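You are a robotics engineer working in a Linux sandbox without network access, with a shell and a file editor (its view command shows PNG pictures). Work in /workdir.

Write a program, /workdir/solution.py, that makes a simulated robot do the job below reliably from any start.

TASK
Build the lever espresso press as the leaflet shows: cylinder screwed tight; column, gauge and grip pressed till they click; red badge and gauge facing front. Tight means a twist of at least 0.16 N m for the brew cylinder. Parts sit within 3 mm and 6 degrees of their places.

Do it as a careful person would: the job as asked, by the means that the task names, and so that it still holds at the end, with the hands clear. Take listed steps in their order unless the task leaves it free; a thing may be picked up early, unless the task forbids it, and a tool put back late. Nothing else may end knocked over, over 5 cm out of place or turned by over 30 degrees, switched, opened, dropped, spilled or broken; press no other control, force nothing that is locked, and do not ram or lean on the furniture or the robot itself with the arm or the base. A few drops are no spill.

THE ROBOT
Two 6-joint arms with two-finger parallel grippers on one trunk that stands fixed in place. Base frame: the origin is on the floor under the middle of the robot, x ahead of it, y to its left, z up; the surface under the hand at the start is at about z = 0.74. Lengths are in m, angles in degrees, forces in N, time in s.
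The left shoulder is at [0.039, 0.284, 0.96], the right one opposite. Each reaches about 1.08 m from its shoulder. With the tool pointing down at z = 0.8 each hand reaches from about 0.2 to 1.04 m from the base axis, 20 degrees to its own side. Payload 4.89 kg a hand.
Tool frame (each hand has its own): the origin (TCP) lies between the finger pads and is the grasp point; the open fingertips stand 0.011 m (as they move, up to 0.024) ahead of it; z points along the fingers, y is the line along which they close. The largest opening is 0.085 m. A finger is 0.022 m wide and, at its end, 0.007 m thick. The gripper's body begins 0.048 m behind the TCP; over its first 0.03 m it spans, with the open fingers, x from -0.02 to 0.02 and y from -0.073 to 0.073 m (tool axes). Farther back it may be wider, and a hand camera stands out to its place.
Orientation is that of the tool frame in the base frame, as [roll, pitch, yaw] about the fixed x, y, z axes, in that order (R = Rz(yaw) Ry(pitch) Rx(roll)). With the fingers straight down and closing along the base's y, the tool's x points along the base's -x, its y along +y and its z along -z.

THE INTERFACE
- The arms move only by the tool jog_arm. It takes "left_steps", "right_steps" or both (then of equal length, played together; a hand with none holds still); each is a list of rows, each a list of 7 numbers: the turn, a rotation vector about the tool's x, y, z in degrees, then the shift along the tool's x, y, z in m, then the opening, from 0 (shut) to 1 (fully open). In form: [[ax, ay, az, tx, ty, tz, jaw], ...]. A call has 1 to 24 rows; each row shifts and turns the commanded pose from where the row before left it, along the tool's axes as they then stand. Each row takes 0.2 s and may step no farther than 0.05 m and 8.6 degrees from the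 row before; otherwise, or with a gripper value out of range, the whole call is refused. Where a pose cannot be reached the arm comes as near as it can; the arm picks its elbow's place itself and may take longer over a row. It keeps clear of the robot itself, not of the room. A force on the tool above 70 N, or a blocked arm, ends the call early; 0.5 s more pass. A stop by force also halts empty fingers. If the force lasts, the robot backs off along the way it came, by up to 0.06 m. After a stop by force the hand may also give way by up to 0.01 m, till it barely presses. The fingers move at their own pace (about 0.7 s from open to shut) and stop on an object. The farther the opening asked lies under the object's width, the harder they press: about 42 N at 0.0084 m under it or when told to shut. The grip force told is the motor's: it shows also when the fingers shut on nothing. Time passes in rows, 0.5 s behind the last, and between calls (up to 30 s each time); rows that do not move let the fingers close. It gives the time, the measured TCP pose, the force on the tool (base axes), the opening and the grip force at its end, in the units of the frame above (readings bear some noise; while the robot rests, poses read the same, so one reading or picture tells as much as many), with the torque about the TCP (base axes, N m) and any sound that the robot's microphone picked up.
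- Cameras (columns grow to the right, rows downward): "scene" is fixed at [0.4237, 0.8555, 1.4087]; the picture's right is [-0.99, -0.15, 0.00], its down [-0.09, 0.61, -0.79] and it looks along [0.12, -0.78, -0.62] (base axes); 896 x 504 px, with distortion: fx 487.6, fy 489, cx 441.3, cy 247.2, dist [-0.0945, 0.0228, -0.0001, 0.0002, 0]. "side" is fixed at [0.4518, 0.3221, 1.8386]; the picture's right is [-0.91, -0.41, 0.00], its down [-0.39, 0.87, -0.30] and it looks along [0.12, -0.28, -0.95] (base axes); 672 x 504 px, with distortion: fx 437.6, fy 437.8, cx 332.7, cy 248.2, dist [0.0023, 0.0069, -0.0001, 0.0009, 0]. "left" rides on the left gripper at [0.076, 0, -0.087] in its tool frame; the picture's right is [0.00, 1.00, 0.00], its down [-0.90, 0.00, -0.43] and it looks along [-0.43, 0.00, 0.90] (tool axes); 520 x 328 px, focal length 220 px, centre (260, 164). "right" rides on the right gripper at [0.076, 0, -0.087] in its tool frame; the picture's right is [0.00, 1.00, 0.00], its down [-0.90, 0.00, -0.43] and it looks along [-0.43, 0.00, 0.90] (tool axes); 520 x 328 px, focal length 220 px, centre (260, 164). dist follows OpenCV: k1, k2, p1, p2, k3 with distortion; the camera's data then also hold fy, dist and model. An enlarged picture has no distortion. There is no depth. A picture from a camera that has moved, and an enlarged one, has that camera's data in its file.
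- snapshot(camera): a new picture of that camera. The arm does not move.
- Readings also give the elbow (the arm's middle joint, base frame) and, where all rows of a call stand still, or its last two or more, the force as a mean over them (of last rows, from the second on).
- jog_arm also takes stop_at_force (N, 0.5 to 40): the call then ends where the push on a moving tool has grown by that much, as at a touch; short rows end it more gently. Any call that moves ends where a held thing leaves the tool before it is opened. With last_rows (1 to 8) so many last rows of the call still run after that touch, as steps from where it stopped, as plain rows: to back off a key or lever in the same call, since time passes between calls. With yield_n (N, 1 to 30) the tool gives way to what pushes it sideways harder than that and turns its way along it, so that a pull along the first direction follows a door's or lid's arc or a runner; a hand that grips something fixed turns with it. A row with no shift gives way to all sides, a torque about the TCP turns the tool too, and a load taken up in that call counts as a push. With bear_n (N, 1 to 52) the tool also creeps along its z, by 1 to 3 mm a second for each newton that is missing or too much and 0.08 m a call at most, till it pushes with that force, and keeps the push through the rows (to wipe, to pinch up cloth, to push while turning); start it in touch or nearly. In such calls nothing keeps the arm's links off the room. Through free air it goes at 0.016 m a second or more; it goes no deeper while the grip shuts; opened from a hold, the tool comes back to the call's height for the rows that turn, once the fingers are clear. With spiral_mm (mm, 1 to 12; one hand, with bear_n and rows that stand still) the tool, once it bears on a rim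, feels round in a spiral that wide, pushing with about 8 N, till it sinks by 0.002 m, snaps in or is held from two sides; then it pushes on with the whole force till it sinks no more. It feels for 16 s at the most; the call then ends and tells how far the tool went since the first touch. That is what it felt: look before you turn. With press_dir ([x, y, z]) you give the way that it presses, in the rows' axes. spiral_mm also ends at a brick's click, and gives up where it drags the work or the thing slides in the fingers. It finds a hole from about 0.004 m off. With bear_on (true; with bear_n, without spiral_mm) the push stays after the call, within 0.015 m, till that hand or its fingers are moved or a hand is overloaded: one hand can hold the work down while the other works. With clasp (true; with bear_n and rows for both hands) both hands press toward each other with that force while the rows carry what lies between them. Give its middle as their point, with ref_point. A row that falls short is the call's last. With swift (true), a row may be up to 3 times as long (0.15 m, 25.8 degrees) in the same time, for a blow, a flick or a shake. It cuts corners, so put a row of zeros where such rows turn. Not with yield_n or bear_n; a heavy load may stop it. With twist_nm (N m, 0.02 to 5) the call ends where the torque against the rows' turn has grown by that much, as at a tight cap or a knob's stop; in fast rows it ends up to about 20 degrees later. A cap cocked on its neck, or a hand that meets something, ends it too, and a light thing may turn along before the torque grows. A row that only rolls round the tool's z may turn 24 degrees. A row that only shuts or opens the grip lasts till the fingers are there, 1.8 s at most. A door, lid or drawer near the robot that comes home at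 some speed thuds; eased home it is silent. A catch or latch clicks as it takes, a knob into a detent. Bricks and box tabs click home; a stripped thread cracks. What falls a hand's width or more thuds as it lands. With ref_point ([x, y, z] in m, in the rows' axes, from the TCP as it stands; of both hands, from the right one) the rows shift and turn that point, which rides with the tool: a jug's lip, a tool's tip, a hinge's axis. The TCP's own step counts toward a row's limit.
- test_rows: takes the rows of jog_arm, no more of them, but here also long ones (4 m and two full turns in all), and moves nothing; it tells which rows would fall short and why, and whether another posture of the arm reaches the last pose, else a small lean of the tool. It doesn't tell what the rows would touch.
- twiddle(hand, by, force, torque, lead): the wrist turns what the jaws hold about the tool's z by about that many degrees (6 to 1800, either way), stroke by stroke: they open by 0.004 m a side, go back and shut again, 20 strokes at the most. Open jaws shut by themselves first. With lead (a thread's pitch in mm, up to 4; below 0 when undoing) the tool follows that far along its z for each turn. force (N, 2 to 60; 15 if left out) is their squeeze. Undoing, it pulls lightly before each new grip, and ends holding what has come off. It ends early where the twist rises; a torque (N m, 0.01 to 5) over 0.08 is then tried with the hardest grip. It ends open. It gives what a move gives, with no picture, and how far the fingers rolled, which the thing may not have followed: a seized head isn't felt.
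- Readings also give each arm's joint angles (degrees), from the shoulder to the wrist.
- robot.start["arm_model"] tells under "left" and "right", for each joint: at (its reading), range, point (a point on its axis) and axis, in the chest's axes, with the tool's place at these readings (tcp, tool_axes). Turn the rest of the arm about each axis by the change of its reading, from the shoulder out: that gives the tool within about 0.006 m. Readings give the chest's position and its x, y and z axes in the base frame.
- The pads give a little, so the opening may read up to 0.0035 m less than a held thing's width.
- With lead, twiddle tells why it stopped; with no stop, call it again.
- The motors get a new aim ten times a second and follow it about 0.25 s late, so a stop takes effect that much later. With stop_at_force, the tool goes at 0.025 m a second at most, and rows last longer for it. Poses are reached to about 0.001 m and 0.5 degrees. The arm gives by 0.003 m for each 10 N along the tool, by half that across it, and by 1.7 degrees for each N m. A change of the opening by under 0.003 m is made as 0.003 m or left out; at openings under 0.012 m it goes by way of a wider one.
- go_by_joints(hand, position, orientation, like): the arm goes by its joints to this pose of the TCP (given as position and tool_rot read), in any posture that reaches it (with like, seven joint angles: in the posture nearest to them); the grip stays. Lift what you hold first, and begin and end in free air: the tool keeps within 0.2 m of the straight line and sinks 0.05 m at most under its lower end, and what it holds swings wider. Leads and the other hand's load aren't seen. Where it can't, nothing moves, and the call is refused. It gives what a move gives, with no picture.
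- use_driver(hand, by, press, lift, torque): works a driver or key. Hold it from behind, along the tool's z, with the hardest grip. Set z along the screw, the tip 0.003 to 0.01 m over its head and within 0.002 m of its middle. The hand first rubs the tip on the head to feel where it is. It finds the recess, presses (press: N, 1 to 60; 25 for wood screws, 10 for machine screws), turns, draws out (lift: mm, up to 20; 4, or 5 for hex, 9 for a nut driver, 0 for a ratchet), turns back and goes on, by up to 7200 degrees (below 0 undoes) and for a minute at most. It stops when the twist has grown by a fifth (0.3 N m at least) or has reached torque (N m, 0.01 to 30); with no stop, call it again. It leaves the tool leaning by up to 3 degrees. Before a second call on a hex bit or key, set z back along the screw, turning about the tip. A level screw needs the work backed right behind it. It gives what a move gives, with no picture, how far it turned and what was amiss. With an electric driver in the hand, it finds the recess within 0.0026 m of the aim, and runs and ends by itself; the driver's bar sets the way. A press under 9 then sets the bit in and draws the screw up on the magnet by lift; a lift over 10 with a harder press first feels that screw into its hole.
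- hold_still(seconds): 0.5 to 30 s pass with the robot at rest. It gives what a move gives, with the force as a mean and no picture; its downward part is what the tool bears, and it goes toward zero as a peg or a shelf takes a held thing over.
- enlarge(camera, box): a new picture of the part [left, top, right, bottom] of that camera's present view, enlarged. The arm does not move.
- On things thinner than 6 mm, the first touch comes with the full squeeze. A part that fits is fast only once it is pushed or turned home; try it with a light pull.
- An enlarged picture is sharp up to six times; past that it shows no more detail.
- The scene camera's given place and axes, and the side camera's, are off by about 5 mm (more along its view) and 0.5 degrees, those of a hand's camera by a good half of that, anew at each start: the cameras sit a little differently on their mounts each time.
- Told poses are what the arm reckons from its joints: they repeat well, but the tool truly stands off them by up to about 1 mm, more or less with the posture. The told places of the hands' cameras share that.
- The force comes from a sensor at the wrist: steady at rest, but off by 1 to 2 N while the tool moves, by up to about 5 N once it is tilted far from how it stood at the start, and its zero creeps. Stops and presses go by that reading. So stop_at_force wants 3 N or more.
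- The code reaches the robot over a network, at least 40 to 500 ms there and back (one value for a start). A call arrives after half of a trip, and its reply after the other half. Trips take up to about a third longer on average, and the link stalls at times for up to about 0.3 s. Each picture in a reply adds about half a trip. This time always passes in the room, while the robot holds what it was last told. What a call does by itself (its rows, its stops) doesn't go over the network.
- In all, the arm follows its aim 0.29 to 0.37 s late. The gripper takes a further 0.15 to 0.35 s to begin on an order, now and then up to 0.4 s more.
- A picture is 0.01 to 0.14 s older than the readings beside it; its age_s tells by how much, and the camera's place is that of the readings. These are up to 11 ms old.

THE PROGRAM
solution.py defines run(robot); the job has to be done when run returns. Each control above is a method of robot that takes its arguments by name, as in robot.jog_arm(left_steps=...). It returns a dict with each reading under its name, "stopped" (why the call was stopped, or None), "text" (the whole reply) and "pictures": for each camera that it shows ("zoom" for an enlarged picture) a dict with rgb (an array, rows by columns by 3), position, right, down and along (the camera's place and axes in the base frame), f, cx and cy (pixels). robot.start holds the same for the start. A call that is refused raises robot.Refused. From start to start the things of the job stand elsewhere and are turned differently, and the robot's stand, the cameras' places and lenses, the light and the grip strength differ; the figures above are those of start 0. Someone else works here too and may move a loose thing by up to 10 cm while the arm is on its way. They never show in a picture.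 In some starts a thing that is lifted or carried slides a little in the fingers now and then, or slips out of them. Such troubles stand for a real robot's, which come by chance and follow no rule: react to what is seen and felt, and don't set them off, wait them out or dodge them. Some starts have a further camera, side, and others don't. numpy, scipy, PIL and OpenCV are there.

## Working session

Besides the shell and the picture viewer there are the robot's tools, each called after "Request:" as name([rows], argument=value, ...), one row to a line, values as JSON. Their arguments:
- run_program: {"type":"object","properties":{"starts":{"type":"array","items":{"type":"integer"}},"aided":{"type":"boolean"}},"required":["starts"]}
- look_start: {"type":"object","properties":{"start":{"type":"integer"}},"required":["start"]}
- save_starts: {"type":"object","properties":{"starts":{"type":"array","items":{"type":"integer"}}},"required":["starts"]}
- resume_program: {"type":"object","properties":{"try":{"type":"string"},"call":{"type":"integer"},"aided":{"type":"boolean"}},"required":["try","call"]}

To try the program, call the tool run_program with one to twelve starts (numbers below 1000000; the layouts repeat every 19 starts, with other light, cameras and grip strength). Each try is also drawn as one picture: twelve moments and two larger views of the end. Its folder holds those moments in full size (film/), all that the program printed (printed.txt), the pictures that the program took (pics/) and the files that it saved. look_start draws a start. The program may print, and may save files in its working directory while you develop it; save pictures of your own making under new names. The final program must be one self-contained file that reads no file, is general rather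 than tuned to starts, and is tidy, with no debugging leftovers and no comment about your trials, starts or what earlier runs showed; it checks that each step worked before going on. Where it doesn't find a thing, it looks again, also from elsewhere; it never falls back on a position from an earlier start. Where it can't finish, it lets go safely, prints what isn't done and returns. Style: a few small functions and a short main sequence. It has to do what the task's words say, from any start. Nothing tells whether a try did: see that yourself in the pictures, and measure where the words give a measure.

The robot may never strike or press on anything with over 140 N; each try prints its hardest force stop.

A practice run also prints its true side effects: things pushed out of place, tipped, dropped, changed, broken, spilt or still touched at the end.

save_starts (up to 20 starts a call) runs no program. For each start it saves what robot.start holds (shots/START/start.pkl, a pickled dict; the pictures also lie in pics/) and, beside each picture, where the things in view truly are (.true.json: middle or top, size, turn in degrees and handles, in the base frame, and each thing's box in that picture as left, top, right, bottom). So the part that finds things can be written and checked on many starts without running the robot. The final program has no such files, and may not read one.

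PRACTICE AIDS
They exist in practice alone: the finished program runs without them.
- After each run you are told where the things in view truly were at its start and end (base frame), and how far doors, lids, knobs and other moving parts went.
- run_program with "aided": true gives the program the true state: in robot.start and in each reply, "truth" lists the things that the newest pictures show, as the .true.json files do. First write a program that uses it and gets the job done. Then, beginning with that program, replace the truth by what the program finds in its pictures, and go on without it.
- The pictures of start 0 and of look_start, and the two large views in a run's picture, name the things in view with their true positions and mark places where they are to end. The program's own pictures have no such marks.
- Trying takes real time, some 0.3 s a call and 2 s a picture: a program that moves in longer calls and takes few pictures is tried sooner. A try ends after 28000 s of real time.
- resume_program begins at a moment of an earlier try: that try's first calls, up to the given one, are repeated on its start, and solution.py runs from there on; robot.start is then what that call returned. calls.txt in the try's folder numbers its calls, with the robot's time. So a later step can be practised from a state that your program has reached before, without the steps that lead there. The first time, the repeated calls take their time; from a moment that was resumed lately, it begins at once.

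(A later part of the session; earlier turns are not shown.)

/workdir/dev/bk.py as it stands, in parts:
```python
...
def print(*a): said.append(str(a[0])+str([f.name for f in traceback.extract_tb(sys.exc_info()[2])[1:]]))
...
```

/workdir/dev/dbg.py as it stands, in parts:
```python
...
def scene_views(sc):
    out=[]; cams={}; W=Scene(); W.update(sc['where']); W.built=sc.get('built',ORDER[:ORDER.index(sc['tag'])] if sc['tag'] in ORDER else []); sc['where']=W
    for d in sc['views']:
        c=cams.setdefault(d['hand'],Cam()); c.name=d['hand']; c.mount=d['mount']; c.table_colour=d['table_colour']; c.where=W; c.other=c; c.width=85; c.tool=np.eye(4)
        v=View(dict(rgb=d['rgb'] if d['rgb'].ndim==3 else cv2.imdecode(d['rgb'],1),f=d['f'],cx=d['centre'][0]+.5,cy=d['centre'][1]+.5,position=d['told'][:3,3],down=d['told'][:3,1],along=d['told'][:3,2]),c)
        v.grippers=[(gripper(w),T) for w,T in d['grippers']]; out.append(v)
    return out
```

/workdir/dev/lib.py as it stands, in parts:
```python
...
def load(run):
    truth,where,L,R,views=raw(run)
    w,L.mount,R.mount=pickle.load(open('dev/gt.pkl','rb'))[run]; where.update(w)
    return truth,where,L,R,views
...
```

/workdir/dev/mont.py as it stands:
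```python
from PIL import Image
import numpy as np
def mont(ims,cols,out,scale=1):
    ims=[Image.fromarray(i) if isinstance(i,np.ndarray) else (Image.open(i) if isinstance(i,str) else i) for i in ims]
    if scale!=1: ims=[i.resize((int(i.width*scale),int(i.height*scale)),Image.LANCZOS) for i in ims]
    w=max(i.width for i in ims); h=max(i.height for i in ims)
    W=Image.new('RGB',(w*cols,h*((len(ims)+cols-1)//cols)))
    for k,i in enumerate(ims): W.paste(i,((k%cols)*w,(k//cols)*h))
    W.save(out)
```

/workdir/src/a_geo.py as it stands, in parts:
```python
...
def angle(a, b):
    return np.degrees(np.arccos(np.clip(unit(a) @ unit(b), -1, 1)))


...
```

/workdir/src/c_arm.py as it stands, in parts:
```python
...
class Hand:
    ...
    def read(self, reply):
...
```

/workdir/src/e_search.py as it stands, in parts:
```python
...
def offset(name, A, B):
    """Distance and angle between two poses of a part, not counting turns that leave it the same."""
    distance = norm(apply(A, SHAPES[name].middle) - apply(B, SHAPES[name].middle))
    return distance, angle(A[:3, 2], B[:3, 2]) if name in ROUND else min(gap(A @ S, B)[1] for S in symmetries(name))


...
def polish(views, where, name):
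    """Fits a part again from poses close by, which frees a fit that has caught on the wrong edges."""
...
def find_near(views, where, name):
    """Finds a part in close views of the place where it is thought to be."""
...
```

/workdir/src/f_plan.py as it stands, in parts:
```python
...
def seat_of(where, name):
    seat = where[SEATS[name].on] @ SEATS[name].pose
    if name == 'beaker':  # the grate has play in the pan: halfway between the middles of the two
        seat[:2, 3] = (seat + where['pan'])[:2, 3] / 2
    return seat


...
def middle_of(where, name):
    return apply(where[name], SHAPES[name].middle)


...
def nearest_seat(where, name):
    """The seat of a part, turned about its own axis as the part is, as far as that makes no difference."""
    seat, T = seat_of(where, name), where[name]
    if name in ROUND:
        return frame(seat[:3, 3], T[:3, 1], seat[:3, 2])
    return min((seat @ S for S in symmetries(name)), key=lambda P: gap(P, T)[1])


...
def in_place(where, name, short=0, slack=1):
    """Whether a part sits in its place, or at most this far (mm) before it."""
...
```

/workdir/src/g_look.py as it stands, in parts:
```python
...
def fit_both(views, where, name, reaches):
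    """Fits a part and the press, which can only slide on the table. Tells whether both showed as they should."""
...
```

```bash
cd /workdir && ls runs/057_start80/
```

```text
calls.txt
film
film.png
pics
printed.txt
scenes.pkl
solution.py
state_review.pkl
v0851_explore_inspect.jpg
v0857_review_check.jpg
v0866_review_check.jpg
v0870_review_inspect.jpg
v0874_review_inspect.jpg
v0882_review_wide.jpg
v0888_review_inspect.jpg
v0892_review_inspect.jpg
v0895_review_pre-grasp.jpg
v0908_review_pre-grasp.jpg
v0924_review_line.jpg
v0931_review_line.jpg
v0942_review_check.jpg
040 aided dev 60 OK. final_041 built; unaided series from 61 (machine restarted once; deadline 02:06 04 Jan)
041 (final_041 unaided): 61 FAILED (basket slipped, then ended 15mm high in ring, not found x3; foot turned 4deg, beaker shifted 10mm), 62 OK (arm, plate, lever slipped), 63 OK, 64 OK (column slipped)
61: press turned during spiral (call 409), basket cocked. TODO: seat candidates in find_near/locate; react to spiral's drag report; test by resuming 041_start61 at 402/416 with state from 042_start61. dev/pm.py run a b = montage
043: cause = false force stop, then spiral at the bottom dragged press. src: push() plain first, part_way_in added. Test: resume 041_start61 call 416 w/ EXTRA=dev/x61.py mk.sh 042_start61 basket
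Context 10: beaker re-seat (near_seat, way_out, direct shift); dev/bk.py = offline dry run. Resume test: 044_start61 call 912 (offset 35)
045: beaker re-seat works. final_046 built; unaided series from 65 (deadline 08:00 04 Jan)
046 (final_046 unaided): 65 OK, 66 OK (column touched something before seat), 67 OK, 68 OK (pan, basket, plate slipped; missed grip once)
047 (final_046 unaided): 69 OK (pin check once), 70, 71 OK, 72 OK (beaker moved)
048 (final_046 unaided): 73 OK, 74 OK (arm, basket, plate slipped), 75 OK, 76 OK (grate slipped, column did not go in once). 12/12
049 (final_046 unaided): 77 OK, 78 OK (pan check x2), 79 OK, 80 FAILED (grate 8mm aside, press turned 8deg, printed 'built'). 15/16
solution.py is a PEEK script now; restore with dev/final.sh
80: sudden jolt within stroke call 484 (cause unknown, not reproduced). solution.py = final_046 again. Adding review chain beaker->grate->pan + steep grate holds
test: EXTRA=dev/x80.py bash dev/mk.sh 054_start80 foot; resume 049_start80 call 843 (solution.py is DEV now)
```

View /workdir/runs/057_start80/v0866_review_check.jpg

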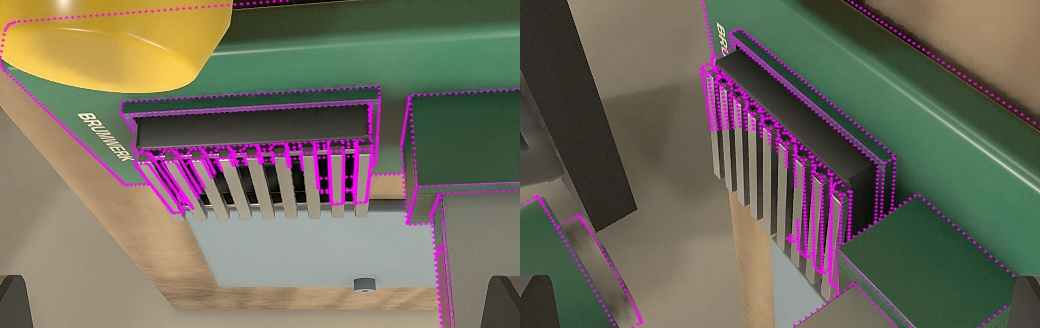

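```bash
cd /workdir && cat src/f_plan.py
```

```text
# ---------------------------------------------------------------- how each part is held and where it goes

# The part that it sits on, its pose there and the way that it goes in (its own axes).
# Then, in mm before its place: where it meets the rim, where it counts as slid in and where the fingers let go.
# Last, how far before the rim it is lined up.
Seat = namedtuple('Seat', 'on pose way depth short drop hover', defaults=(2, 0, 20))
SEATS = {
    'pan': Seat('foot', shift(0, -17.5, 18), -Z, 5),
    'grate': Seat('pan', shift(0, 0, 11), -Z, 5, 3.2, 2),
    'beaker': Seat('grate', shift(0, 0, 9), -Z, 0, hover=6),
    'column': Seat('foot', shift(0, 57.5, 18), -Z, 32, 5),
    'arm': Seat('column', shift(0, -75, 94), -Z, 116),
    'basket': Seat('arm', shift(0, 0, -8), -Z, 22, 7, 5),
    'plate': Seat('basket', shift(0, 0, 26), -Z, 5, 3.2, 2),
    'cylinder': Seat('arm', shift(0, 0, 14.5), -Z, 12, 6),
    'sleeve': Seat('cylinder', shift(0, 0, 17), -Z, 39),
    'piston': Seat('cylinder', shift(0, 0, 13.3), -Z, 42.5, 4),
    'gauge': Seat('arm', shift(56, 0, 12), -Z, 8, 4),
    'lever': Seat('column', shift(z=197.3) @ turn(X, 91.6) @ shift(z=-9.5), unit(-Y - 0.07 * Z), 22),
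    'pin': Seat('column', shift(30.8, 0, 197.1) @ turn(Y, -90), Z, 28),
    'grip': Seat('lever', shift(0, 0, 119.3), -Z, 40, 7),
}
ORDER = ['foot', *SEATS]
# A point between the pads (mm), the closing axis, the width there, how far the fingertips reach past the point,
# the turns of the fingers about the closing axis away from the part's -z (degrees), and a cost.
AROUND, SLIGHT, LEANING, SIDEWAYS = range(-180, 180, 15), (0, -15, 15), range(-30, 31, 15), range(0, 91, 15)
FLATWISE = [side * a for side in (-1, 1) for a in range(60, 121, 15)]
HOLDS = {
    'foot': [((0, 57.5, 36), Y, 42.4, 13, SLIGHT, 0), ((0, 57.5, 36), X, 46.4, 13, SLIGHT, 0.5)],
    'pan': [((0, y, 11), X, 56, 4, LEANING, abs(y) / 40) for y in (0, -15, 15)] + [((0, 0, 11), Y, 80, 4, LEANING, 2)],
    'grate': [((0, y, 7), X, 56, past, LEANING, abs(y) / 40 + 3.5 - past)
              for y in (0, -19, 19, -28, 28) for past in (3.5, 2)]
             + [((x, 0, 7), Y, 79.7, 3, SLIGHT, 2) for x in (0, -15, 15)],
    'beaker': [((0, 0, 37), X, 51.5, 11, SIDEWAYS, 0)],
    'column': [((0, 0, 115), axis, width, 10, AROUND, 0) for axis, width in ((X, 30), (Y, 26))]
              + [((0, 0, z), X, 30, 10, range(-120, 121, 15), abs(z - 100) / 100) for z in (60, 140, 172)]
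              + [((0, 0, 172), Y, 26, 10, range(-45, 46, 15), 0.7)],
    'arm': [((0, 75 + 8 * s, 26), X, 42.3, 7, (-30 * s, -45 * s, -60 * s), 0) for s in (-1, 1)]
           + [((0, 75, 26), X, 42.3, 7, SLIGHT, 1)]
           + [((0, 0, 12), np.array([0.755, s * 0.656, 0]), 65, 9, SLIGHT, 8) for s in (-1, 1)],
    'basket': [((0, 0, 27), X, 49.4, 3.5, (0, 15), 0), ((0, 0, 25), X, 49.4, 6, SIDEWAYS[2:], 0)],
    'plate': [((0, 0, 7), X, 47.2, past, (0, 15, 30), 3.5 - past) for past in (3.5, 2)],
    'cylinder': [((0, 0, 42), X, 51.2, 12, SIDEWAYS, 0)],
    'sleeve': [((0, 0, 18), X, 59, 10, SIDEWAYS, 0)],
    'piston': [((0, 0, 54), X, 14.8, 9, SIDEWAYS, 0), ((0, 0, 30), X, 14.8, 7, range(60, 121, 15), 0)],
    'gauge': [((0, 0, 38), turn(Y, a)[:3, 0], 40.2, past, FLATWISE, abs(a) / 60 + (6 - past) / 8)
              for a in (0, -20, 20, -40, 40) for past in (6, -2)] + [((0, 0, 40), Y, 18, 10, range(-30, 31, 15), 0)],
    'lever': [((0, 0, z), X, 11.6, 5, (-90, -105, -75), abs(z - 58) / 100) for z in (58, 108)],
    'pin': [((0, 0, 3.5), X, 17.7, past, (90,), 3.5 - past) for past in (3.5, 2)],
    'grip': [((0, 0, 40), X, 25.8, 7, (90, 75, 105), 0)],
}
# Holds for a part that has come to lie wrong side up or hard by something; mostly the other hand then takes over.
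ANYWAY, OVERHEAD = range(0, 181, 15), range(120, 241, 15)
SPARE_HOLDS = {
    'pan': [((0, y, z), X, 56, 2, range(-180, 180, 30), 0) for y in (0, -28, 28) for z in (5, 11)]
           + [((x, 0, z), Y, 80, 2, range(-180, 180, 30), 1) for x in (-15, 15) for z in (5, 11)],
    'grate': [((0, y, 1), X, 48.2, past, OVERHEAD, 2.5 - past) for y in (0, -24, 24) for past in (2.5, 0)]
             + [((0, y, 7), X, 56, 1, OVERHEAD, 1) for y in (-28, 28)] + [((0, 0, 1), Y, 71, 2.5, (180,), 1)]
             + [((x, 0, 7), Y, 79.7, 1, OVERHEAD, 2) for x in (-15, 15)]
             + [((0, s * y, z), X, 56, 0, (-60 * s,), z - 13) for s, y, z in product((-1, 1), (13, 22.5), (15, 16))],
    'beaker': [((0, 0, 26), X, 52, 6, ANYWAY, 0), ((12, 0, 25), Z, 50.3, 4, (0,), 1)],
    'column': [((0, 0, z), axis, width, past, AROUND, 0) for z, past in ((25, 8), (165, 8), (115, 2))
               for axis, width in ((X, 30), (Y, 26))],
    'arm': [((0, 75, 10), X, 42.3, 7, OVERHEAD, 0), ((0, 75, 25), Y, 38.4, 7, AROUND, 0),
            ((0, 75, 17), Z, 34, 7, AROUND, 1)],
    'basket': [((0, 0, 10), X, 41.2, 6, ANYWAY, 0), ((12, 0, 15.5), Z, 31, 4, (0,), 1)],
    'plate': [((0, 0, 1), X, 33.4, past, OVERHEAD[:5], 2.5 - past) for past in (2.5, 0)],
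    'cylinder': [((0, 0, 9), X, 57.4, 6, ANYWAY, 0), ((16, 0, 28), Z, 56, 4, (0,), 1)],
    'sleeve': [((0, 0, 15), X, 59, 4, ANYWAY, 0), ((20, 0, 15), Z, 30, 4, (0,), 1)],
    'piston': [((0, 0, 6.5), X, 38.2, 4, ANYWAY, 0), ((0, 0, 54), X, 14.8, 2, ANYWAY, 0),
               ((0, 0, 32.5), Z, 65, 3, (0,), 1)],
    'gauge': [((0, 0, 38), turn(Y, a)[:3, 0], 40.2, 0, range(-135, 136, 45), 0) for a in (0, -30, 30, -55, 55)]
             + [((0, 0, 38), Y, 18, 4, AROUND, 0)],
    'lever': [((0, 0, z), axis, width, 2, range(45, 136, 15), 0) for z in (15, 58, 105)
              for axis, width in ((X, 11.6), (Y, 19.2))],
    'pin': [((0, 0, 8), X, 17.7, 3, ANYWAY, 0), ((0, 0, 33), X, 6, 3, ANYWAY[:9], 0),
            ((0, 0, 21.7), Z, 43.4, 3, (0,), 1)],
    'grip': [((0, 0, z), X, 25.8, 4, ANYWAY, 0) for z in (14, 62)] + [((0, 0, 39.7), Z, 79.4, 5, (0,), 1)],
}
SPREAD = 10  # mm by which the fingers open wider than a part


class Hold:
    """The tool's pose in a part's frame, and the opening (mm)."""

    def __init__(self, T, width, cost=0):
        self.pose, self.width, self.cost = T, width, cost


@lru_cache(None)
def holds(name):
    """The holds at which only the pads touch a part."""
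    found = []
    for table, extra in ((HOLDS, 0), (SPARE_HOLDS, 8)):
        for point, closing, width, past, turns, cost in table.get(name, ()):
            hand, straight = gripper(round(width + 4)), -X if closing is Z else unit(closing * closing[2] - Z)
            for degrees, sign in product(turns, (1, -1)):
                z = apply(turn(closing, degrees), straight)
                G = frame((point + z * (past - fingertip(width))) * MM, sign * closing, z)
                if distances(apply(inv(G), SHAPES[name].hull), hand.frames, hand.sizes).min() > 1.2 * MM:
                    found.append(Hold(G, width, cost + extra))
    return found


def seat_of(where, name):
    seat = where[SEATS[name].on] @ SEATS[name].pose
    if name == 'beaker':  # the grate has play in the pan: halfway between the middles of the two
        seat[:2, 3] = (seat + where['pan'])[:2, 3] / 2
    return seat


def way_in(where, name):
    return seat_of(where, name)[:3, :3] @ SEATS[name].way


def back_by(where, name, distance):
    """The shift that takes a part this far (mm) back along its way in."""
    return pose(way_in(where, name) * -distance * MM)


def middle_of(where, name):
    return apply(where[name], SHAPES[name].middle)


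def loose_parts(where, but=None):
    return [name for name in ORDER if name not in (*where.built, but)]


def nearest_seat(where, name):
    """The seat of a part, turned about its own axis as the part is, as far as that makes no difference."""
    seat, T = seat_of(where, name), where[name]
    if name in ROUND:
        return frame(seat[:3, 3], T[:3, 1], seat[:3, 2])
    return min((seat @ S for S in symmetries(name)), key=lambda P: gap(P, T)[1])


def left_to_go(where, name):
    """How far (mm) a part still is from its seat, along the way that it goes in."""
    return (seat_of(where, name) - where[name])[:3, 3] @ way_in(where, name) / MM


def in_place(where, name, short=0, slack=1):
    """Whether a part sits in its place, or at most this far (mm) before it."""
    if name == 'foot':
        distance, degrees = gap(where[name], foot_place(where))
        return distance < 0.02 and degrees < 5
    seat = back_by(where, name, np.clip(left_to_go(where, name), 0, short)) @ seat_of(where, name)
    distance, degrees = offset(name, where[name], seat)
    return distance < (3 if name == 'grate' else 2.5) * MM * slack and degrees < 4.5 * slack


def near_seat(where, name):
    """Whether a part is about in its place, or on its way in."""
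    seat = SEATS.get(name)
    return bool(seat) and seat.on in where.built and in_place(where, name, seat.depth + seat.hover, 10)


def mouth(where, name):
    """The point where a part meets its seat."""
    lead = {'arm': (0, 60, 0), 'lever': (0, -9, 25), 'pin': (0, 0, 44)}.get(name, (0, 0, 0))
    return apply(back_by(where, name, SEATS[name].depth) @ seat_of(where, name), np.array(lead) * MM)


def landing(where, name):
    """Where a part is likely to be once it has fallen."""
    if name in SEATS and norm((where[name] - seat_of(where, name))[:2, 3]) < 0.01:
        return nearest_seat(where, name)
    return pose(Z * (BOARD - apply(where[name], SHAPES[name].hull)[:, 2].min())) @ where[name]


def part_way_in(where, name):
    """The poses in which a part that was last near its seat may have stuck on its way in."""
    seat = SEATS.get(name)
    if not seat or seat.on not in where.built or norm((where[name] - seat_of(where, name))[:2, 3]) > 0.07:
        return []
    return [back_by(where, name, distance) @ nearest_seat(where, name) for distance in np.arange(0, seat.depth + 8, 7)]


def strain(side, tool):
    """The cost of a posture: upright, near, on the arm's own side and with the wrist unwound is best."""
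    wrist, corners, ok = solve_arm(side, tool)
    lean, stretch, across = angle(tool[:3, 2], -Z), norm(corners[-1] - corners[0]), -side * corners[-1, 1]
    if not ok or lean > 95:
        return np.inf
    return (lean / 50) ** 2 + (wrist[3] / 5) ** 2 + 5 * max(stretch - 0.7, 0) + 40 * max(across - 0.15, 0)


class Site:
    """A place where one hand takes a part from or puts it into; tells the best way for each hold."""

    def __init__(self, hand, name, T, seated):
        self.side, self.name, self.T, self.seated = hand.side, name, T, seated
        self.least = -1.5 if seated and hand.held else 0.3  # mm of room; a measured grasp gets the benefit of the doubt
        distances_in = np.linspace(SEATS[name].depth + SEATS[name].hover, 0, 4, endpoint=False) if seated else ()
        self.approach, self.tried = [back_by(hand.where, name, distance) for distance in distances_in], hand.where.tried
        self.blocks = blocks_of({other: P for other, P in hand.where.items() if other != name})
        floors = self.blocks[1][:, :2].min(1) > 0.12
        self.loose = (self.blocks[0] - floors[:, None, None] * (shift(z=4) - np.eye(4)), self.blocks[1])
        self.ways, self.best = lru_cache(None)(self.ways), lru_cache(None)(self.best)

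    def ways(self, hold):
        """The tool's poses that have the part here in this hold, with their costs, the cheapest first."""
        tools, cost = [self.T @ S @ hold.pose for S in symmetries(self.name)], (hold.cost + self.tried[hold]) / 2
        return sorted(((strain(self.side, T) + cost, T) for T in tools), key=lambda way: way[0])

    def crowding(self, tool, width):
        stations = [(tool @ shift(z=-back), min(width + SPREAD, 85)) for back in (0, 15, 40)]
        stations += [(back @ tool, width) for back in self.approach]
        if clearance(self.side, tool, width, self.blocks) < self.least * MM:
            return np.inf
        room = min(clearance(self.side, T, jaw, self.loose) for T, jaw in stations) / MM
        return max(6 - room, 0) ** 2 * (0.02 if self.seated else 0.08) if room > self.least else np.inf

    def best(self, hold):
        """The cost and the tool's pose of the best way that is free."""
        return cheapest(self.ways(hold), lambda tool: self.crowding(tool, hold.width))


def meeting(giver, name, a, b):
    """The cost, and the tools' poses, of passing a part from hold a of this hand to hold b of the other."""
    own = gripper(round(a.width + SPREAD))
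    blocks, hull = (a.pose @ own.frames, own.sizes), gripper(round(b.width + SPREAD)).hull
    room, grasp = max(((least_distance(apply(S @ b.pose, hull), blocks), S @ b.pose) for S in symmetries(name, 4)),
                      key=lambda option: option[0])
    if room < 2.5 * MM:
        return np.inf, None
    wrists = [apply(G, -0.24 * Z) for G in (a.pose, grasp)]
    across, middle = unit(wrists[0] - wrists[1]) * giver.side, (a.pose + grasp)[:3, 3] / 2
    up = sum(wrists) / 2 - middle + a.pose[:3, 0] * MM
    pair, front = inv(frame(middle, across, up - across * (up @ across))), giver.where['table'][0, 3] - 0.4
    options = []
    for x, y, z, yaw, pitch in product((0, 0.1), (0.2, 0.05, -0.1), (0.85, 0.93, 1.03), (0, -30, 30), (0, -30)):
        T = pose((max(front + 0.1, 0.45) + x, y, z)) @ turn(Z, yaw) @ turn(Y, pitch) @ pair
        options.append((strain(giver.side, T @ a.pose) + strain(-giver.side, T @ grasp) + 3 * (z - 0.85), T))
    things = blocks_of({other: P for other, P in giver.where.items() if other != name})
    load = [apply(inv(a.pose), SHAPES[name].hull)]

    def hindrance(T):
        free = (clearance(giver.side, T @ a.pose, a.width, things, load) > 0.03
                and clearance(-giver.side, T @ grasp, b.width, things) > 0.03
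                and all(clearance(-giver.side, T @ grasp @ shift(z=-back), b.width,
                                  arm_blocks(giver.side, T @ a.pose, a.width)) > 2 * MM for back in (0, 45)))
        return 0 if free else np.inf
    cost, T = cheapest(options, hindrance)
    return cost / 4 + 0.02 * max(10 - room / MM, 0) ** 2, None if T is None else (T @ a.pose, T @ grasp)


# One hand's share in moving a part: its hold, and the tool's poses where it takes the part and where it leaves it.
Leg = namedtuple('Leg', 'hand hold start end')


def plan(hands, name, goal, seated, start=None):
    """The legs of the easiest way to move a part: by one hand, else passed from hand to hand. None if there is none.

    Without a start, the part is taken as it lies or is held now.
    """
    where, passes = hands[0].where, {}
    origin = (where[name], near_seat(where, name)) if start is None else (start, False)
    source, target = ({hand: Site(hand, name, *site) for hand in hands} for site in (origin, (goal, seated)))
    held = [(hand, Hold(inv(hand.grasp), hand.width)) for hand in hands if hand.held and start is None]
    options = []
    for giver, a in held or product(hands, holds(name)):
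        for taker, b in [(giver, a), *product([giver.other], holds(name))]:
            least = (0 if held else source[giver].ways(a)[0][0]) + target[taker].ways(b)[0][0]
            options.append((least + 4 * (taker is not giver), (giver, a, taker, b)))

    def surcharge(option):
        giver, a, taker, b = option
        cost = 0 if held else source[giver].best(a)[0] - source[giver].ways(a)[0][0]
        if cost < np.inf:
            cost += target[taker].best(b)[0] - target[taker].ways(b)[0][0]
        if cost < np.inf and giver is not taker:
            extra, passes[option] = meeting(giver, name, a, b) if len(passes) < 400 else (np.inf, None)
            cost += extra
        return cost
    option = cheapest(options, surcharge)[1]
    if not option:
        return None
    giver, a, taker, b = option
    first, last = giver.tool if held else source[giver].best(a)[1], target[taker].best(b)[1]
    if giver is taker:
        return [Leg(giver, a, first, last)]
    return [Leg(giver, a, first, passes[option][0]), Leg(taker, b, passes[option][1], last)]


def drop_off(where, name):
    """Where the fingers are to let go of a part."""
    return back_by(where, name, SEATS[name].drop) @ seat_of(where, name) if name in SEATS else foot_place(where)


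def foot_place(where):
    """A free place between the boards where the foot's front faces the robot."""
    front, y = where['table'][0, 3] - 0.4, np.mean([where[board][1, 3] for board in BOARDS])
    x = np.clip(0.55, front + 0.12, front + 0.25)
    blocks = blocks_of({name: T for name, T in where.items() if name not in ('foot', 'table')})
    options = [(np.hypot(dx, 2 * dy), pose((x + dx, y + dy, TABLE)) @ turn(Z, -90))
               for dx, dy in product(np.arange(front + 0.11 - x, 0.3, 0.015), np.arange(-0.06, 0.061, 0.015))]

    def crowding(T):
        room = least_distance(apply(T, SHAPES['foot'].hull), blocks)
        return 5 * max(0.04 - room, 0) if room > 5 * MM else 10 - room
    return cheapest(options, crowding)[1]


def free_places(where, name):
    """Poses in which a part would lie flat on the table or a board, with room round it; the handiest first."""
    shape, middle = SHAPES[name], middle_of(where, name)
    edges = np.vstack([apply(T, SHAPES[other].points) for other, T in where.items() if other not in (name, *BULK)])
    spots = apply(where['table'], np.mgrid[-0.45:0.45:0.02, -0.4 + shape.radius + 0.04:0.1:0.02, :1].reshape(3, -1).T)
    leaflet, way = distances(spots, *blocks_of({'leaflet': where['leaflet']})).min(0), norm(spots - middle, axis=1)
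    room = np.minimum(KDTree(edges[:, :2]).query(spots[:, :2])[0], leaflet - 0.03) - shape.radius
    costs = (way + (way < 0.04) + np.abs(spots[:, 0] - 0.55) + 2 * np.maximum(np.abs(spots[:, 1]) - 0.25, 0)
             + 10 * np.maximum(0.05 - room, 0) + 99 * (room < 0.008)
             + 99 * (np.abs(spots[:, 1] - where['foot'][1, 3]) < 0.11))
    now = max(RESTS[name], key=lambda axis: where[name][2, :3] @ unit(axis))
    for _ in range(3):
        spot = spots[costs.argmin()]
        costs += 99 * (norm(spots - spot, axis=1) < 0.12)
        on_board = any((np.abs(apply(inv(where[board]), spot)[:2]) < (0.13, 0.14)).all() for board in BOARDS)
        for up in RESTS[name][:1] + [now] * (now is not RESTS[name][0]):
            for yaw in [0] if name in ROUND and not up[:2].any() else range(0, 360, 45):
                yield pose(spot * (1, 1, 0)) @ turn(Z, yaw) @ resting(name, up, BOARD if on_board else TABLE)


def room_between(where, points, name):
    return distances(points, where[name] @ SHAPES[name].frames, SHAPES[name].sizes).min()


def in_the_way(where, name):
    """The loose parts that would be lifted along with this one, or that lie where it is to go."""
    poses = [shift(z=h) @ where[name] for h in (8, 16, 24)] + [drop_off(where, name)]
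    points = np.vstack([apply(T, SHAPES[name].hull) for T in poses])
    return [other for other in loose_parts(where, name) if room_between(where, points, other) < -3 * MM]
```

```bash
cd /workdir && cat src/d_vision.py | sed -n 90,193p; sed -n '/^def best_fit/,/^def find_parts/p' src/e_search.py; sed -n '/^def find_near/,$p' src/e_search.py; cat dev/lib.py dev/refit.py
```

```text
def edge_equations(view, edges, move, centre, reach):
    """Least-squares terms for a step of a body about centre, and of the camera; the amount of edge found and sought."""
    C, points = view.camera, apply(move, edges[:, :3])
    local, tangents = apply(inv(C), points), edges[:, 3:6] @ (inv(C) @ move)[:3, :3].T
    planes, strength, weight, trust = match_edges(view, local, tangents, edges[:, 6], reach)
    miss, normals = (planes * local).sum(1), planes @ C[:3, :3].T
    J = np.hstack([np.cross(points - centre, normals), normals, np.cross(planes, local), -planes])
    blur = np.maximum(0.4 * MM, np.abs(local[:, 2]) / view.f)
    w = weight * trust / (2 * blur) ** 2
    return J.T @ (J * w[:, None]), J.T @ (w * miss), ((weight * strength) @ (np.abs(miss) < blur), weight.sum())


def fit(views, where, groups, reaches, doubt=LOOSE, slack=(0.05, 0.2), calibrate=False):
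    """Moves each group of things, as one body, till its edges lie on those in the views.

    reaches (mm): how far edges are sought, round by round. doubt (degrees about, mm along the base's axes) and
    slack (degrees, mm): how far a group and a camera may be off. Returns the share and the amount of edge found.
    """
    hands = list({view.hand: None for view in views})
    mounts = [hand.mount for hand in hands]
    centres = [apply(where[group[0]], SHAPES[group[0]].middle) for group in groups]
    spread = np.vstack([np.broadcast_to(doubt, (len(groups), 6)), *[np.repeat(slack, 3)] * len(hands)])
    spread = (spread * np.repeat([np.pi / 180, MM], 3)).ravel()
    total = np.zeros(len(spread))
    for reach in np.array(reaches) * MM:
        seen = [[visible_edges(view, where, group) for group in groups] for view in views]
        moves = [np.eye(4) for _ in groups]
        for _ in range(3):
            H, b, score = np.diag(spread ** -2.0), total / spread ** 2, np.zeros((len(groups), 2))
            for (v, view), g in product(enumerate(views), range(len(groups))):
                if len(seen[v][g]):
                    k = np.r_[6 * g + np.arange(6), 6 * (len(groups) + hands.index(view.hand)) + np.arange(6)]
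                    curvature, slope, amounts = edge_equations(view, seen[v][g], moves[g], centres[g], reach)
                    H[np.ix_(k, k)] += curvature
                    b[k] += slope
                    score[g] += amounts
            step = -np.linalg.solve(H, b)
            total += step
            moves = [twist(x, centre) @ move for x, centre, move in zip(step.reshape(-1, 6), centres, moves)]
            for hand, x in zip(hands, step.reshape(-1, 6)[len(groups):]):
                hand.mount = hand.mount @ twist(x)
        for group, move in zip(groups, moves):
            where.update({name: move @ where[name] for name in group})
    if not calibrate:
        for hand, mount in zip(hands, mounts):
            hand.mount = mount
    return score[:, 0] / (score[:, 1] + 10), score[:, 0] / len(views)


def shoot(hand, centre, radius):
    """An enlarged picture of the ball round centre."""
    x, y, z = apply(inv(hand.tool @ CAMERA), centre)
    half = np.clip(radius * 220 / max(z, 0.01), 27.4, 163) * np.array([520 / 328, 1])
    middle = np.clip(np.array([x, y]) * 220 / max(z, 0.01) + (260, 164), half, (520, 328) - half)
    reply = hand.robot.enlarge(camera=hand.name, box=[*(middle - half).tolist(), *(middle + half).tolist()])
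    return View(reply['pictures']['zoom'], hand)


def aim(eye, centre, up=X):
    """The tool's pose that puts its camera at eye, looking at centre."""
    return frame(eye, up, centre - eye) @ inv(CAMERA)


def stand(hand, centre, radius, distance, slants, ups=UPS, used=(), reserved=(), name=None):
    """Brings a camera to see the ball round centre, and in it as much as may be of the named part.

    It looks from a side unlike those used, and keeps clear of the reserved blocks.
    """
    blocks, others = join(hand.obstacles(), *reserved), hand.obstacles(but=name)
    skin = apply(hand.where[name], SHAPES[name].skin[:24]) if name else None
    options = []
    for ray in (turn(Z, a)[:3, :3] @ turn(Y, s)[:3, 2] for a, s in product(range(0, 360, 30), slants)):
        if distances(centre + np.linspace(radius + 0.02, 0.8 * distance, 12)[:, None] * ray, *blocks).min() < 0.005:
            continue
        base = 0.004 * (sum(max(38 - angle(ray, other), 0) ** 2 for other in used) + max(20 - angle(ray, Z), 0) ** 2)
        if name == 'gauge':
            base += 2 * (abs(ray @ hand.where[name][:3, 1]) < 0.5)
        if name:
            sights = np.linspace(skin, centre + ray * distance, 30)[1:-6]
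            base += 3 * (distances(sights.reshape(-1, 3), *others).min(0) < -MM).reshape(len(sights), -1).any(0).mean()
        for scale, up in product((1, 0.8, 1.25), ups):
            T = aim(centre + ray * distance * scale, centre, up)
            way, degrees = gap(hand.tool, T)
            options.append((base + way + 0.004 * (degrees + angle(T[:3, 2], -Z)) + 2 * abs(scale - 1), T))

    def hindrance(T):
        return 0 if clearance(hand.side, T, 85, blocks) > 0.02 and hand.route(T) else np.inf
    best = cheapest(options, hindrance)[1]
    if best is not None:
        hand.go(best, still=2)
        if hand.jaw < 85 and hand.jaw < 1000 * radius:
            hand.set_jaw(85)
    return best is not None


def look(hand, centre, radius, count, distance, slants=(25, 38, 12), ups=UPS, name=None):
    """Views of the ball round centre from `count` different sides, as far as the hand gets there."""
    views = []
    while len(views) < count and stand(hand, centre, radius, distance, slants, ups,
                                       [view.told[:3, 3] - centre for view in views], name=name):
        views.append(shoot(hand, centre, radius))
    return views
def best_fit(views, where, name, starts, reaches=(10, 5, 2.5, 1.2)):
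    """Fits a thing from each of these poses and keeps the best. Returns how well its edges and colours suit."""
    results = []
    for T in starts:
        if name == 'foot':
            T = frame((*T[:2, 3], TABLE), T[:3, 1], Z)
        middle = apply(T, SHAPES[name].middle)
        showing = [view for view in views if view.inside(view.pixels(apply(inv(view.camera), middle)), 15)]
        showing = sorted(showing, key=lambda view: norm(view.camera[:3, 3] - middle) / view.f)[:4]
        nearby = {other: P for other, P in where.items() if gap(P, T)[0] < 0.25} | {name: T}
        if showing:
            (share,), (amount,) = fit(showing, nearby, [[name]], reaches, FLAT if name == 'foot' else LOOSE)
            colours = colour_match(showing, nearby, name)
            usual = (0.09 if RESTS[name][0][2] else 0.04) * (nearby[name][2, :3] @ RESTS[name][0]) ** 7
            usual -= 80 * np.clip(sunk(where | nearby, name) - 2 * MM, 0, 4 * MM)
            results.append((share + 0.4 * colours + 0.5 * np.log(amount + 1) + usual, nearby[name], share, colours))
    _, where[name], share, colours = max(results, key=lambda result: result[0], default=(0, starts[0], 0, 0))
    global DEBUG; DEBUG = results  #D
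    return share, colours


def identify(views, where, name, starts):
    """The best fit from these poses, tried again in the ways that look alike."""
    best_fit(views, where, name, starts)
    return best_fit(views, where, name, look_alikes(name, where[name]))


def polish(views, where, name):
    """Fits a part again from poses close by, which frees a fit that has caught on the wrong edges."""
    if back_to_front(views, where, name):
        where[name] = where[name] @ turn(Z, 180)
    T, nudges = where[name], np.diag([0.14] * 3 + [2 * MM] * 3)
    starts = [twist(v, middle_of(where, name)) @ T for v in (np.zeros(6), *nudges, *-nudges)]
    return best_fit(views, where, name, starts, (4, 2, 1.2))


def find_outline(layers, corners, wood, yaws):
    """The pose of an outline (mm) on the table's level that has bare wood inside (wood = 1) or outside (-1)."""
    found = []
    for P in (turn(Z, yaw) @ pose(Z * TABLE) for yaw in yaws):
        points, kinds, weights = [], [], []
        ends = apply(P, np.pad(corners, ((0, 0), (0, 1))) * MM)
        for a, b in zip(ends, ends[1:]):
            inward = np.cross(Z, unit(b - a)) * 0.012
            for point in np.linspace(a, b, int(norm(b - a) / 0.015)):
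                points += [point, point + inward, point - inward]
                kinds += [edge_kinds(b - a), 'wood', 'wood']
                weights += [1, wood, -wood]
        scores = layers.scores(np.array(points), kinds, weights)
        found.append((scores.max(), pose(layers.peak(scores)) @ P))
    return max(found, key=lambda guess: guess[0])[1]


def find_furniture(views, where):
    """Finds the table, the two boards, the leaflet and the foot."""
    layers, boards = Layers(views), []
    where['table'] = find_outline(layers, [(-600, 0), (-600, -400), (600, -400), (600, 0)], 1, [-90])
    layers.erase('table', where['table'])
    whole = layers.open.copy()
    for name in BOARDS:
        boards.append(max(guesses([layers], name, pose(Z * TABLE), range(-111, -68, 3)), key=lambda guess: guess[0])[1])
        layers.restrict(~layers.outline(apply(boards[-1], SHAPES[name].hull)))
    where['leaflet'] = find_outline(layers, [(-210, 45), (-210, 0), (210, 0), (210, 45)], -1, range(-126, -53, 3))
    layers.open = whole
    layers.erase('leaflet', where['leaflet'])
    best_fit(views, where, 'foot', candidates([layers], 'foot'))
    where.update(zip(BOARDS, sorted(boards, key=lambda T: -T[1, 3])))


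def find_parts(views, where, names):
def find_near(views, where, name):
    """Finds a part in close views of the place where it is thought to be."""
    middle, reach = middle_of(where, name)[:2], SHAPES[name].radius + 0.035
    stack = [Layers([view], middle - reach, middle + reach, 1.7 * MM) for view in views]
    share, colours = identify(views, where, name, [where[name], *candidates(stack, name), *part_way_in(where, name)])
    if share < 0.6 and share + colours > 0.6 and name != 'foot':
        identify(views, where, name, [where[name], *odd_candidates(stack, name)])
    return polish(views, where, name)


def strange_edges(view, where, cells):
    """Per cell: the doubled angle of a sharp edge that none of these things explains, 1 if there is one, 1 if seen."""
    flat = [name for name in ('foot', *BOARDS) if name in where]
    seen = view.unblocked({name: T for name, T in where.items() if name not in (*flat, 'table')})
    brink = apply(where['table'], np.linspace((-0.6, -0.4, 0), (0.6, -0.4, 0), 400))
    known = [visible_edges(view, where, flat)[:, :3], brink]
    if 'foot' in where:
        known.append(apply(where['foot'], LETTERING))
    plain = seen.copy()
    for point in apply(inv(view.camera), np.vstack(known)):
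        if point[2] > 0.1:
            cv2.circle(plain, view.pixels(point).astype(int), int(4 + 3 * MM * view.f / point[2]), 0, -1)
    uv = view.pixels(apply(inv(view.camera), cells)).astype(np.float32)
    xx, yy, xy = gradient_products(cv2.remap(view.image, uv, None, cv2.INTER_LINEAR))
    plain, seen = (cv2.remap(mask, uv, None, cv2.INTER_NEAREST) for mask in (plain, seen))
    sharp = (xx + yy > (0.75 * view.grain) ** 2) * plain / (xx + yy + 1e-6)
    return np.dstack([sharp * (xx - yy), sharp * 2 * xy, sharp * (xx + yy), seen])


def strange_spots(views, where, name):
    """The places with edges, in more than one direction, that no other thing accounts for; the likeliest first."""
    cell, radius = 1.7 * MM, SHAPES[name].radius
    cells = apply(where['table'], np.stack(np.mgrid[-0.59:0.59:cell, -0.395:0.25:cell, 0.015:1], -1)[:, :, 0])
    total = sum(strange_edges(view, {other: T for other, T in where.items() if other != name}, cells) for view in views)
    mean = cv2.GaussianBlur(total[..., :3] / (total[..., 3:] + 0.5), (0, 0), (0.004 + radius / 3) / cell)
    density = mean[..., 2] - 0.85 * norm(mean[..., :2], axis=2)
    least, spots = max(0.35 * density.max(), 0.035), []
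    while density.max() > least and len(spots) < 3:
        spot = cells[np.unravel_index(density.argmax(), density.shape)]
        density[norm(cells - spot, axis=2) < radius + 0.02] = 0
        for _ in range(4):
            spot = np.average(cells, (0, 1), mean[..., 2] * (norm(cells - spot, axis=2) < radius + 0.01))
        if all(norm(spot - other) > radius for other in spots):
            spots.append(spot)
    return spots
import sys,glob,os
sys.path.insert(0,'dev')
from mont import mont
exec(''.join(open(f).read() for f in sorted(glob.glob('src/*.py')))+open('dev/dbg.py').read())
np.set_printoptions(suppress=True,precision=2,linewidth=180)
def raw(run):
    truth,log=pickle.load(open(f'{run}/data.pkl','rb'))
    where,L,R,views=replay(log)
    for h in(L,R): h.table_colour=np.median(np.log(np.vstack([v.rgb.reshape(-1,3)[::50] for v in views if v.hand is h and v.tag=='survey'])+4.),0).astype(np.float32)
    return truth,where,L,R,views
def load(run):
    truth,where,L,R,views=raw(run)
    w,L.mount,R.mount=pickle.load(open('dev/gt.pkl','rb'))[run]; where.update(w)
    return truth,where,L,R,views
num=lambda r:int(r.split('start')[1])
RUNS=sorted([*glob.glob('runs/021_*'),*glob.glob('runs/022_*'),'runs/010_start1'],key=lambda r:num(r)%19)
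def ortho(views,z=TABLE,low=(0.1,-0.85),high=(1.3,0.8),cell=0.003):
    size=np.rint(np.subtract(high,low)/cell).astype(int); acc=np.zeros((*size,4))
    cells=np.dstack([*(np.indices(size)*cell+np.array(low)[:,None,None]),np.full(size,z)])
    for v in views:
        uv=v.pixels(apply(inv(v.camera),cells)).astype(np.float32); m=v.inside(uv,5)[...,None]
        acc+=np.dstack([cv2.remap(v.rgb,uv,None,cv2.INTER_LINEAR),np.ones(size)])*m
    return (acc[...,:3]/np.maximum(acc[...,3:],1)).astype(np.uint8)[::-1,::-1]
def scene(run,call):
    """hands and views as they stood at the last logged scene up to this call"""
    sc=[s for s in pickle.load(open(f'runs/{run}/scenes.pkl','rb')) if s['call']<=call][-1]
    class Rb: start=pickle.load(open('shots/1/start.pkl','rb'))
    where,L,R=two_hands(Rb); where.update(sc['where']); where.built=sc.get('built',ORDER[:ORDER.index(sc['tag'])] if sc['tag'] in ORDER else []); d=sc['views'][-1]; h=L if d['hand']=='left' else R
    for hand,(w,T) in zip((h,h.other),d['grippers']): hand.tool,hand.width=T,w
    return sc,where,L,R
def rooms(hand,tool,jaw):
    out={n:clearance(hand.side,tool,jaw,blocks_of({n:T})) for n,T in hand.where.items() if n!=hand.held}
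    out['other']=clearance(hand.side,tool,jaw,arm_blocks(hand.other.side,hand.other.tool,hand.other.width))
    return ' '.join(f'{n}:{r*1000:.1f}' for n,r in sorted(out.items(),key=lambda a:a[1])[:3])
# refit.py run name [first last]: find_near again on the logged inspections
exec(open('dev/lib.py').read())
run,name=sys.argv[1:3]; lo,hi=map(int,sys.argv[3:5]) if len(sys.argv)>3 else (0,9999)
for sc in pickle.load(open(f'runs/{run}/scenes.pkl','rb')):
    if sc['names'][0]==name and sc['msg'].startswith('inspect') and lo<=sc['call']<=hi:
        vs=scene_views(sc); W=sc['where']; t0=time.time(); q=find_near(vs,W,name); t=sc['truth'][name]
        print(sc['call'],sc['msg'][8:],'->',np.round(q,2),'err',(middle_of(W,name)-t['centre'])*1000,f"tilt {angle(W[name][:3,2],Z):.0f}/{t['tilt']} sunk {sunk(W,name)*1000:.1f} {time.time()-t0:.0f}s",flush=True)
```

```bash
cd /workdir && cat > dev/t.py <<'E'
exec(open('dev/lib.py').read())
for sc in pickle.load(open('runs/057_start80/scenes.pkl','rb')):
    if sc['names'][0]=='grate':
        name='grate'; vs=scene_views(sc); W=sc['where']; t=sc['truth'][name]; T0=W[name]
        def show(l,q): print(l,np.round(q,2),'err',(middle_of(W,name)-t['centre'])*1000,f"tilt {angle(W[name][:3,2],Z):.1f}/{t['tilt']}",offset(name,W[name],seat_of(W,name)),in_place(W,name))
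        show('as is',0)
        show('again',fit_both(vs,W,name,(5,3,1.5,.8)))
        show('again',fit_both(vs,W,name,(5,3,1.5,.8)))
        W[name]=nearest_seat(W,name); show('polish',polish(vs,W,name))
        W[name]=nearest_seat(W,name); show('find_near',find_near(vs,W,name))
E
python3 dev/t.py
```

```text
as is 0 err [-0.48  2.96 -1.83] tilt 2.2/6 (np.float64(0.002621910163497909), np.float64(2.6859730409882285)) TrueTraceback (most recent call last):
  File "/workdir/dev/t.py", line 7, in <module>
    show('again',fit_both(vs,W,name,(5,3,1.5,.8)))
    ~~~~^^^^^^^^^^^^^^^^^^^^^^^^^^^^^^^^^^^^^^^^^^
  File "/workdir/dev/t.py", line 5, in show
    def show(l,q): print(l,np.round(q,2),'err',(middle_of(W,name)-t['centre'])*1000,f"tilt {angle(W[name][:3,2],Z):.1f}/{t['tilt']}",offset(name,W[name],seat_of(W,name)),in_place(W,name))
                           ~~~~~~~~^^^^^
    return _wrapfunc(a, 'round', decimals=decimals, out=out)
    return _wrapit(obj, method, *args, **kwds)
    result = getattr(arr, method)(*args, **kwds)
numpy._core._exceptions._UFuncOutputCastingError: Cannot cast ufunc 'multiply' output from dtype('float64') to dtype('bool') with casting rule 'same_kind'
```

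```bash
cd /workdir && sed -i 's/np.round(q,2)/np.round(np.array(q,float),2)/' dev/t.py && python3 dev/t.py
```

```text
as is 0.0 err [-0.48  2.96 -1.83] tilt 2.2/6 (np.float64(0.002621910163497909), np.float64(2.6859730409882285)) True
again 1.0 err [-0.69  3.13 -0.79] tilt 3.9/6 (np.float64(0.0027254998502829263), np.float64(4.271286488407346)) True
again 1.0 err [-0.36 -0.73  0.11] tilt 6.0/6 (np.float64(0.0064075853412361135), np.float64(6.275696095479003)) False
polish [0.68 0.39] err [-0.83  8.39 -1.04] tilt 6.1/6 (np.float64(0.0036163184041140438), np.float64(6.288158496046753)) False
find_near [0.86 0.49] err [ 0.12  0.17 -0.23] tilt 5.9/6 (np.float64(0.005508125468727093), np.float64(6.166778472592742)) False
```

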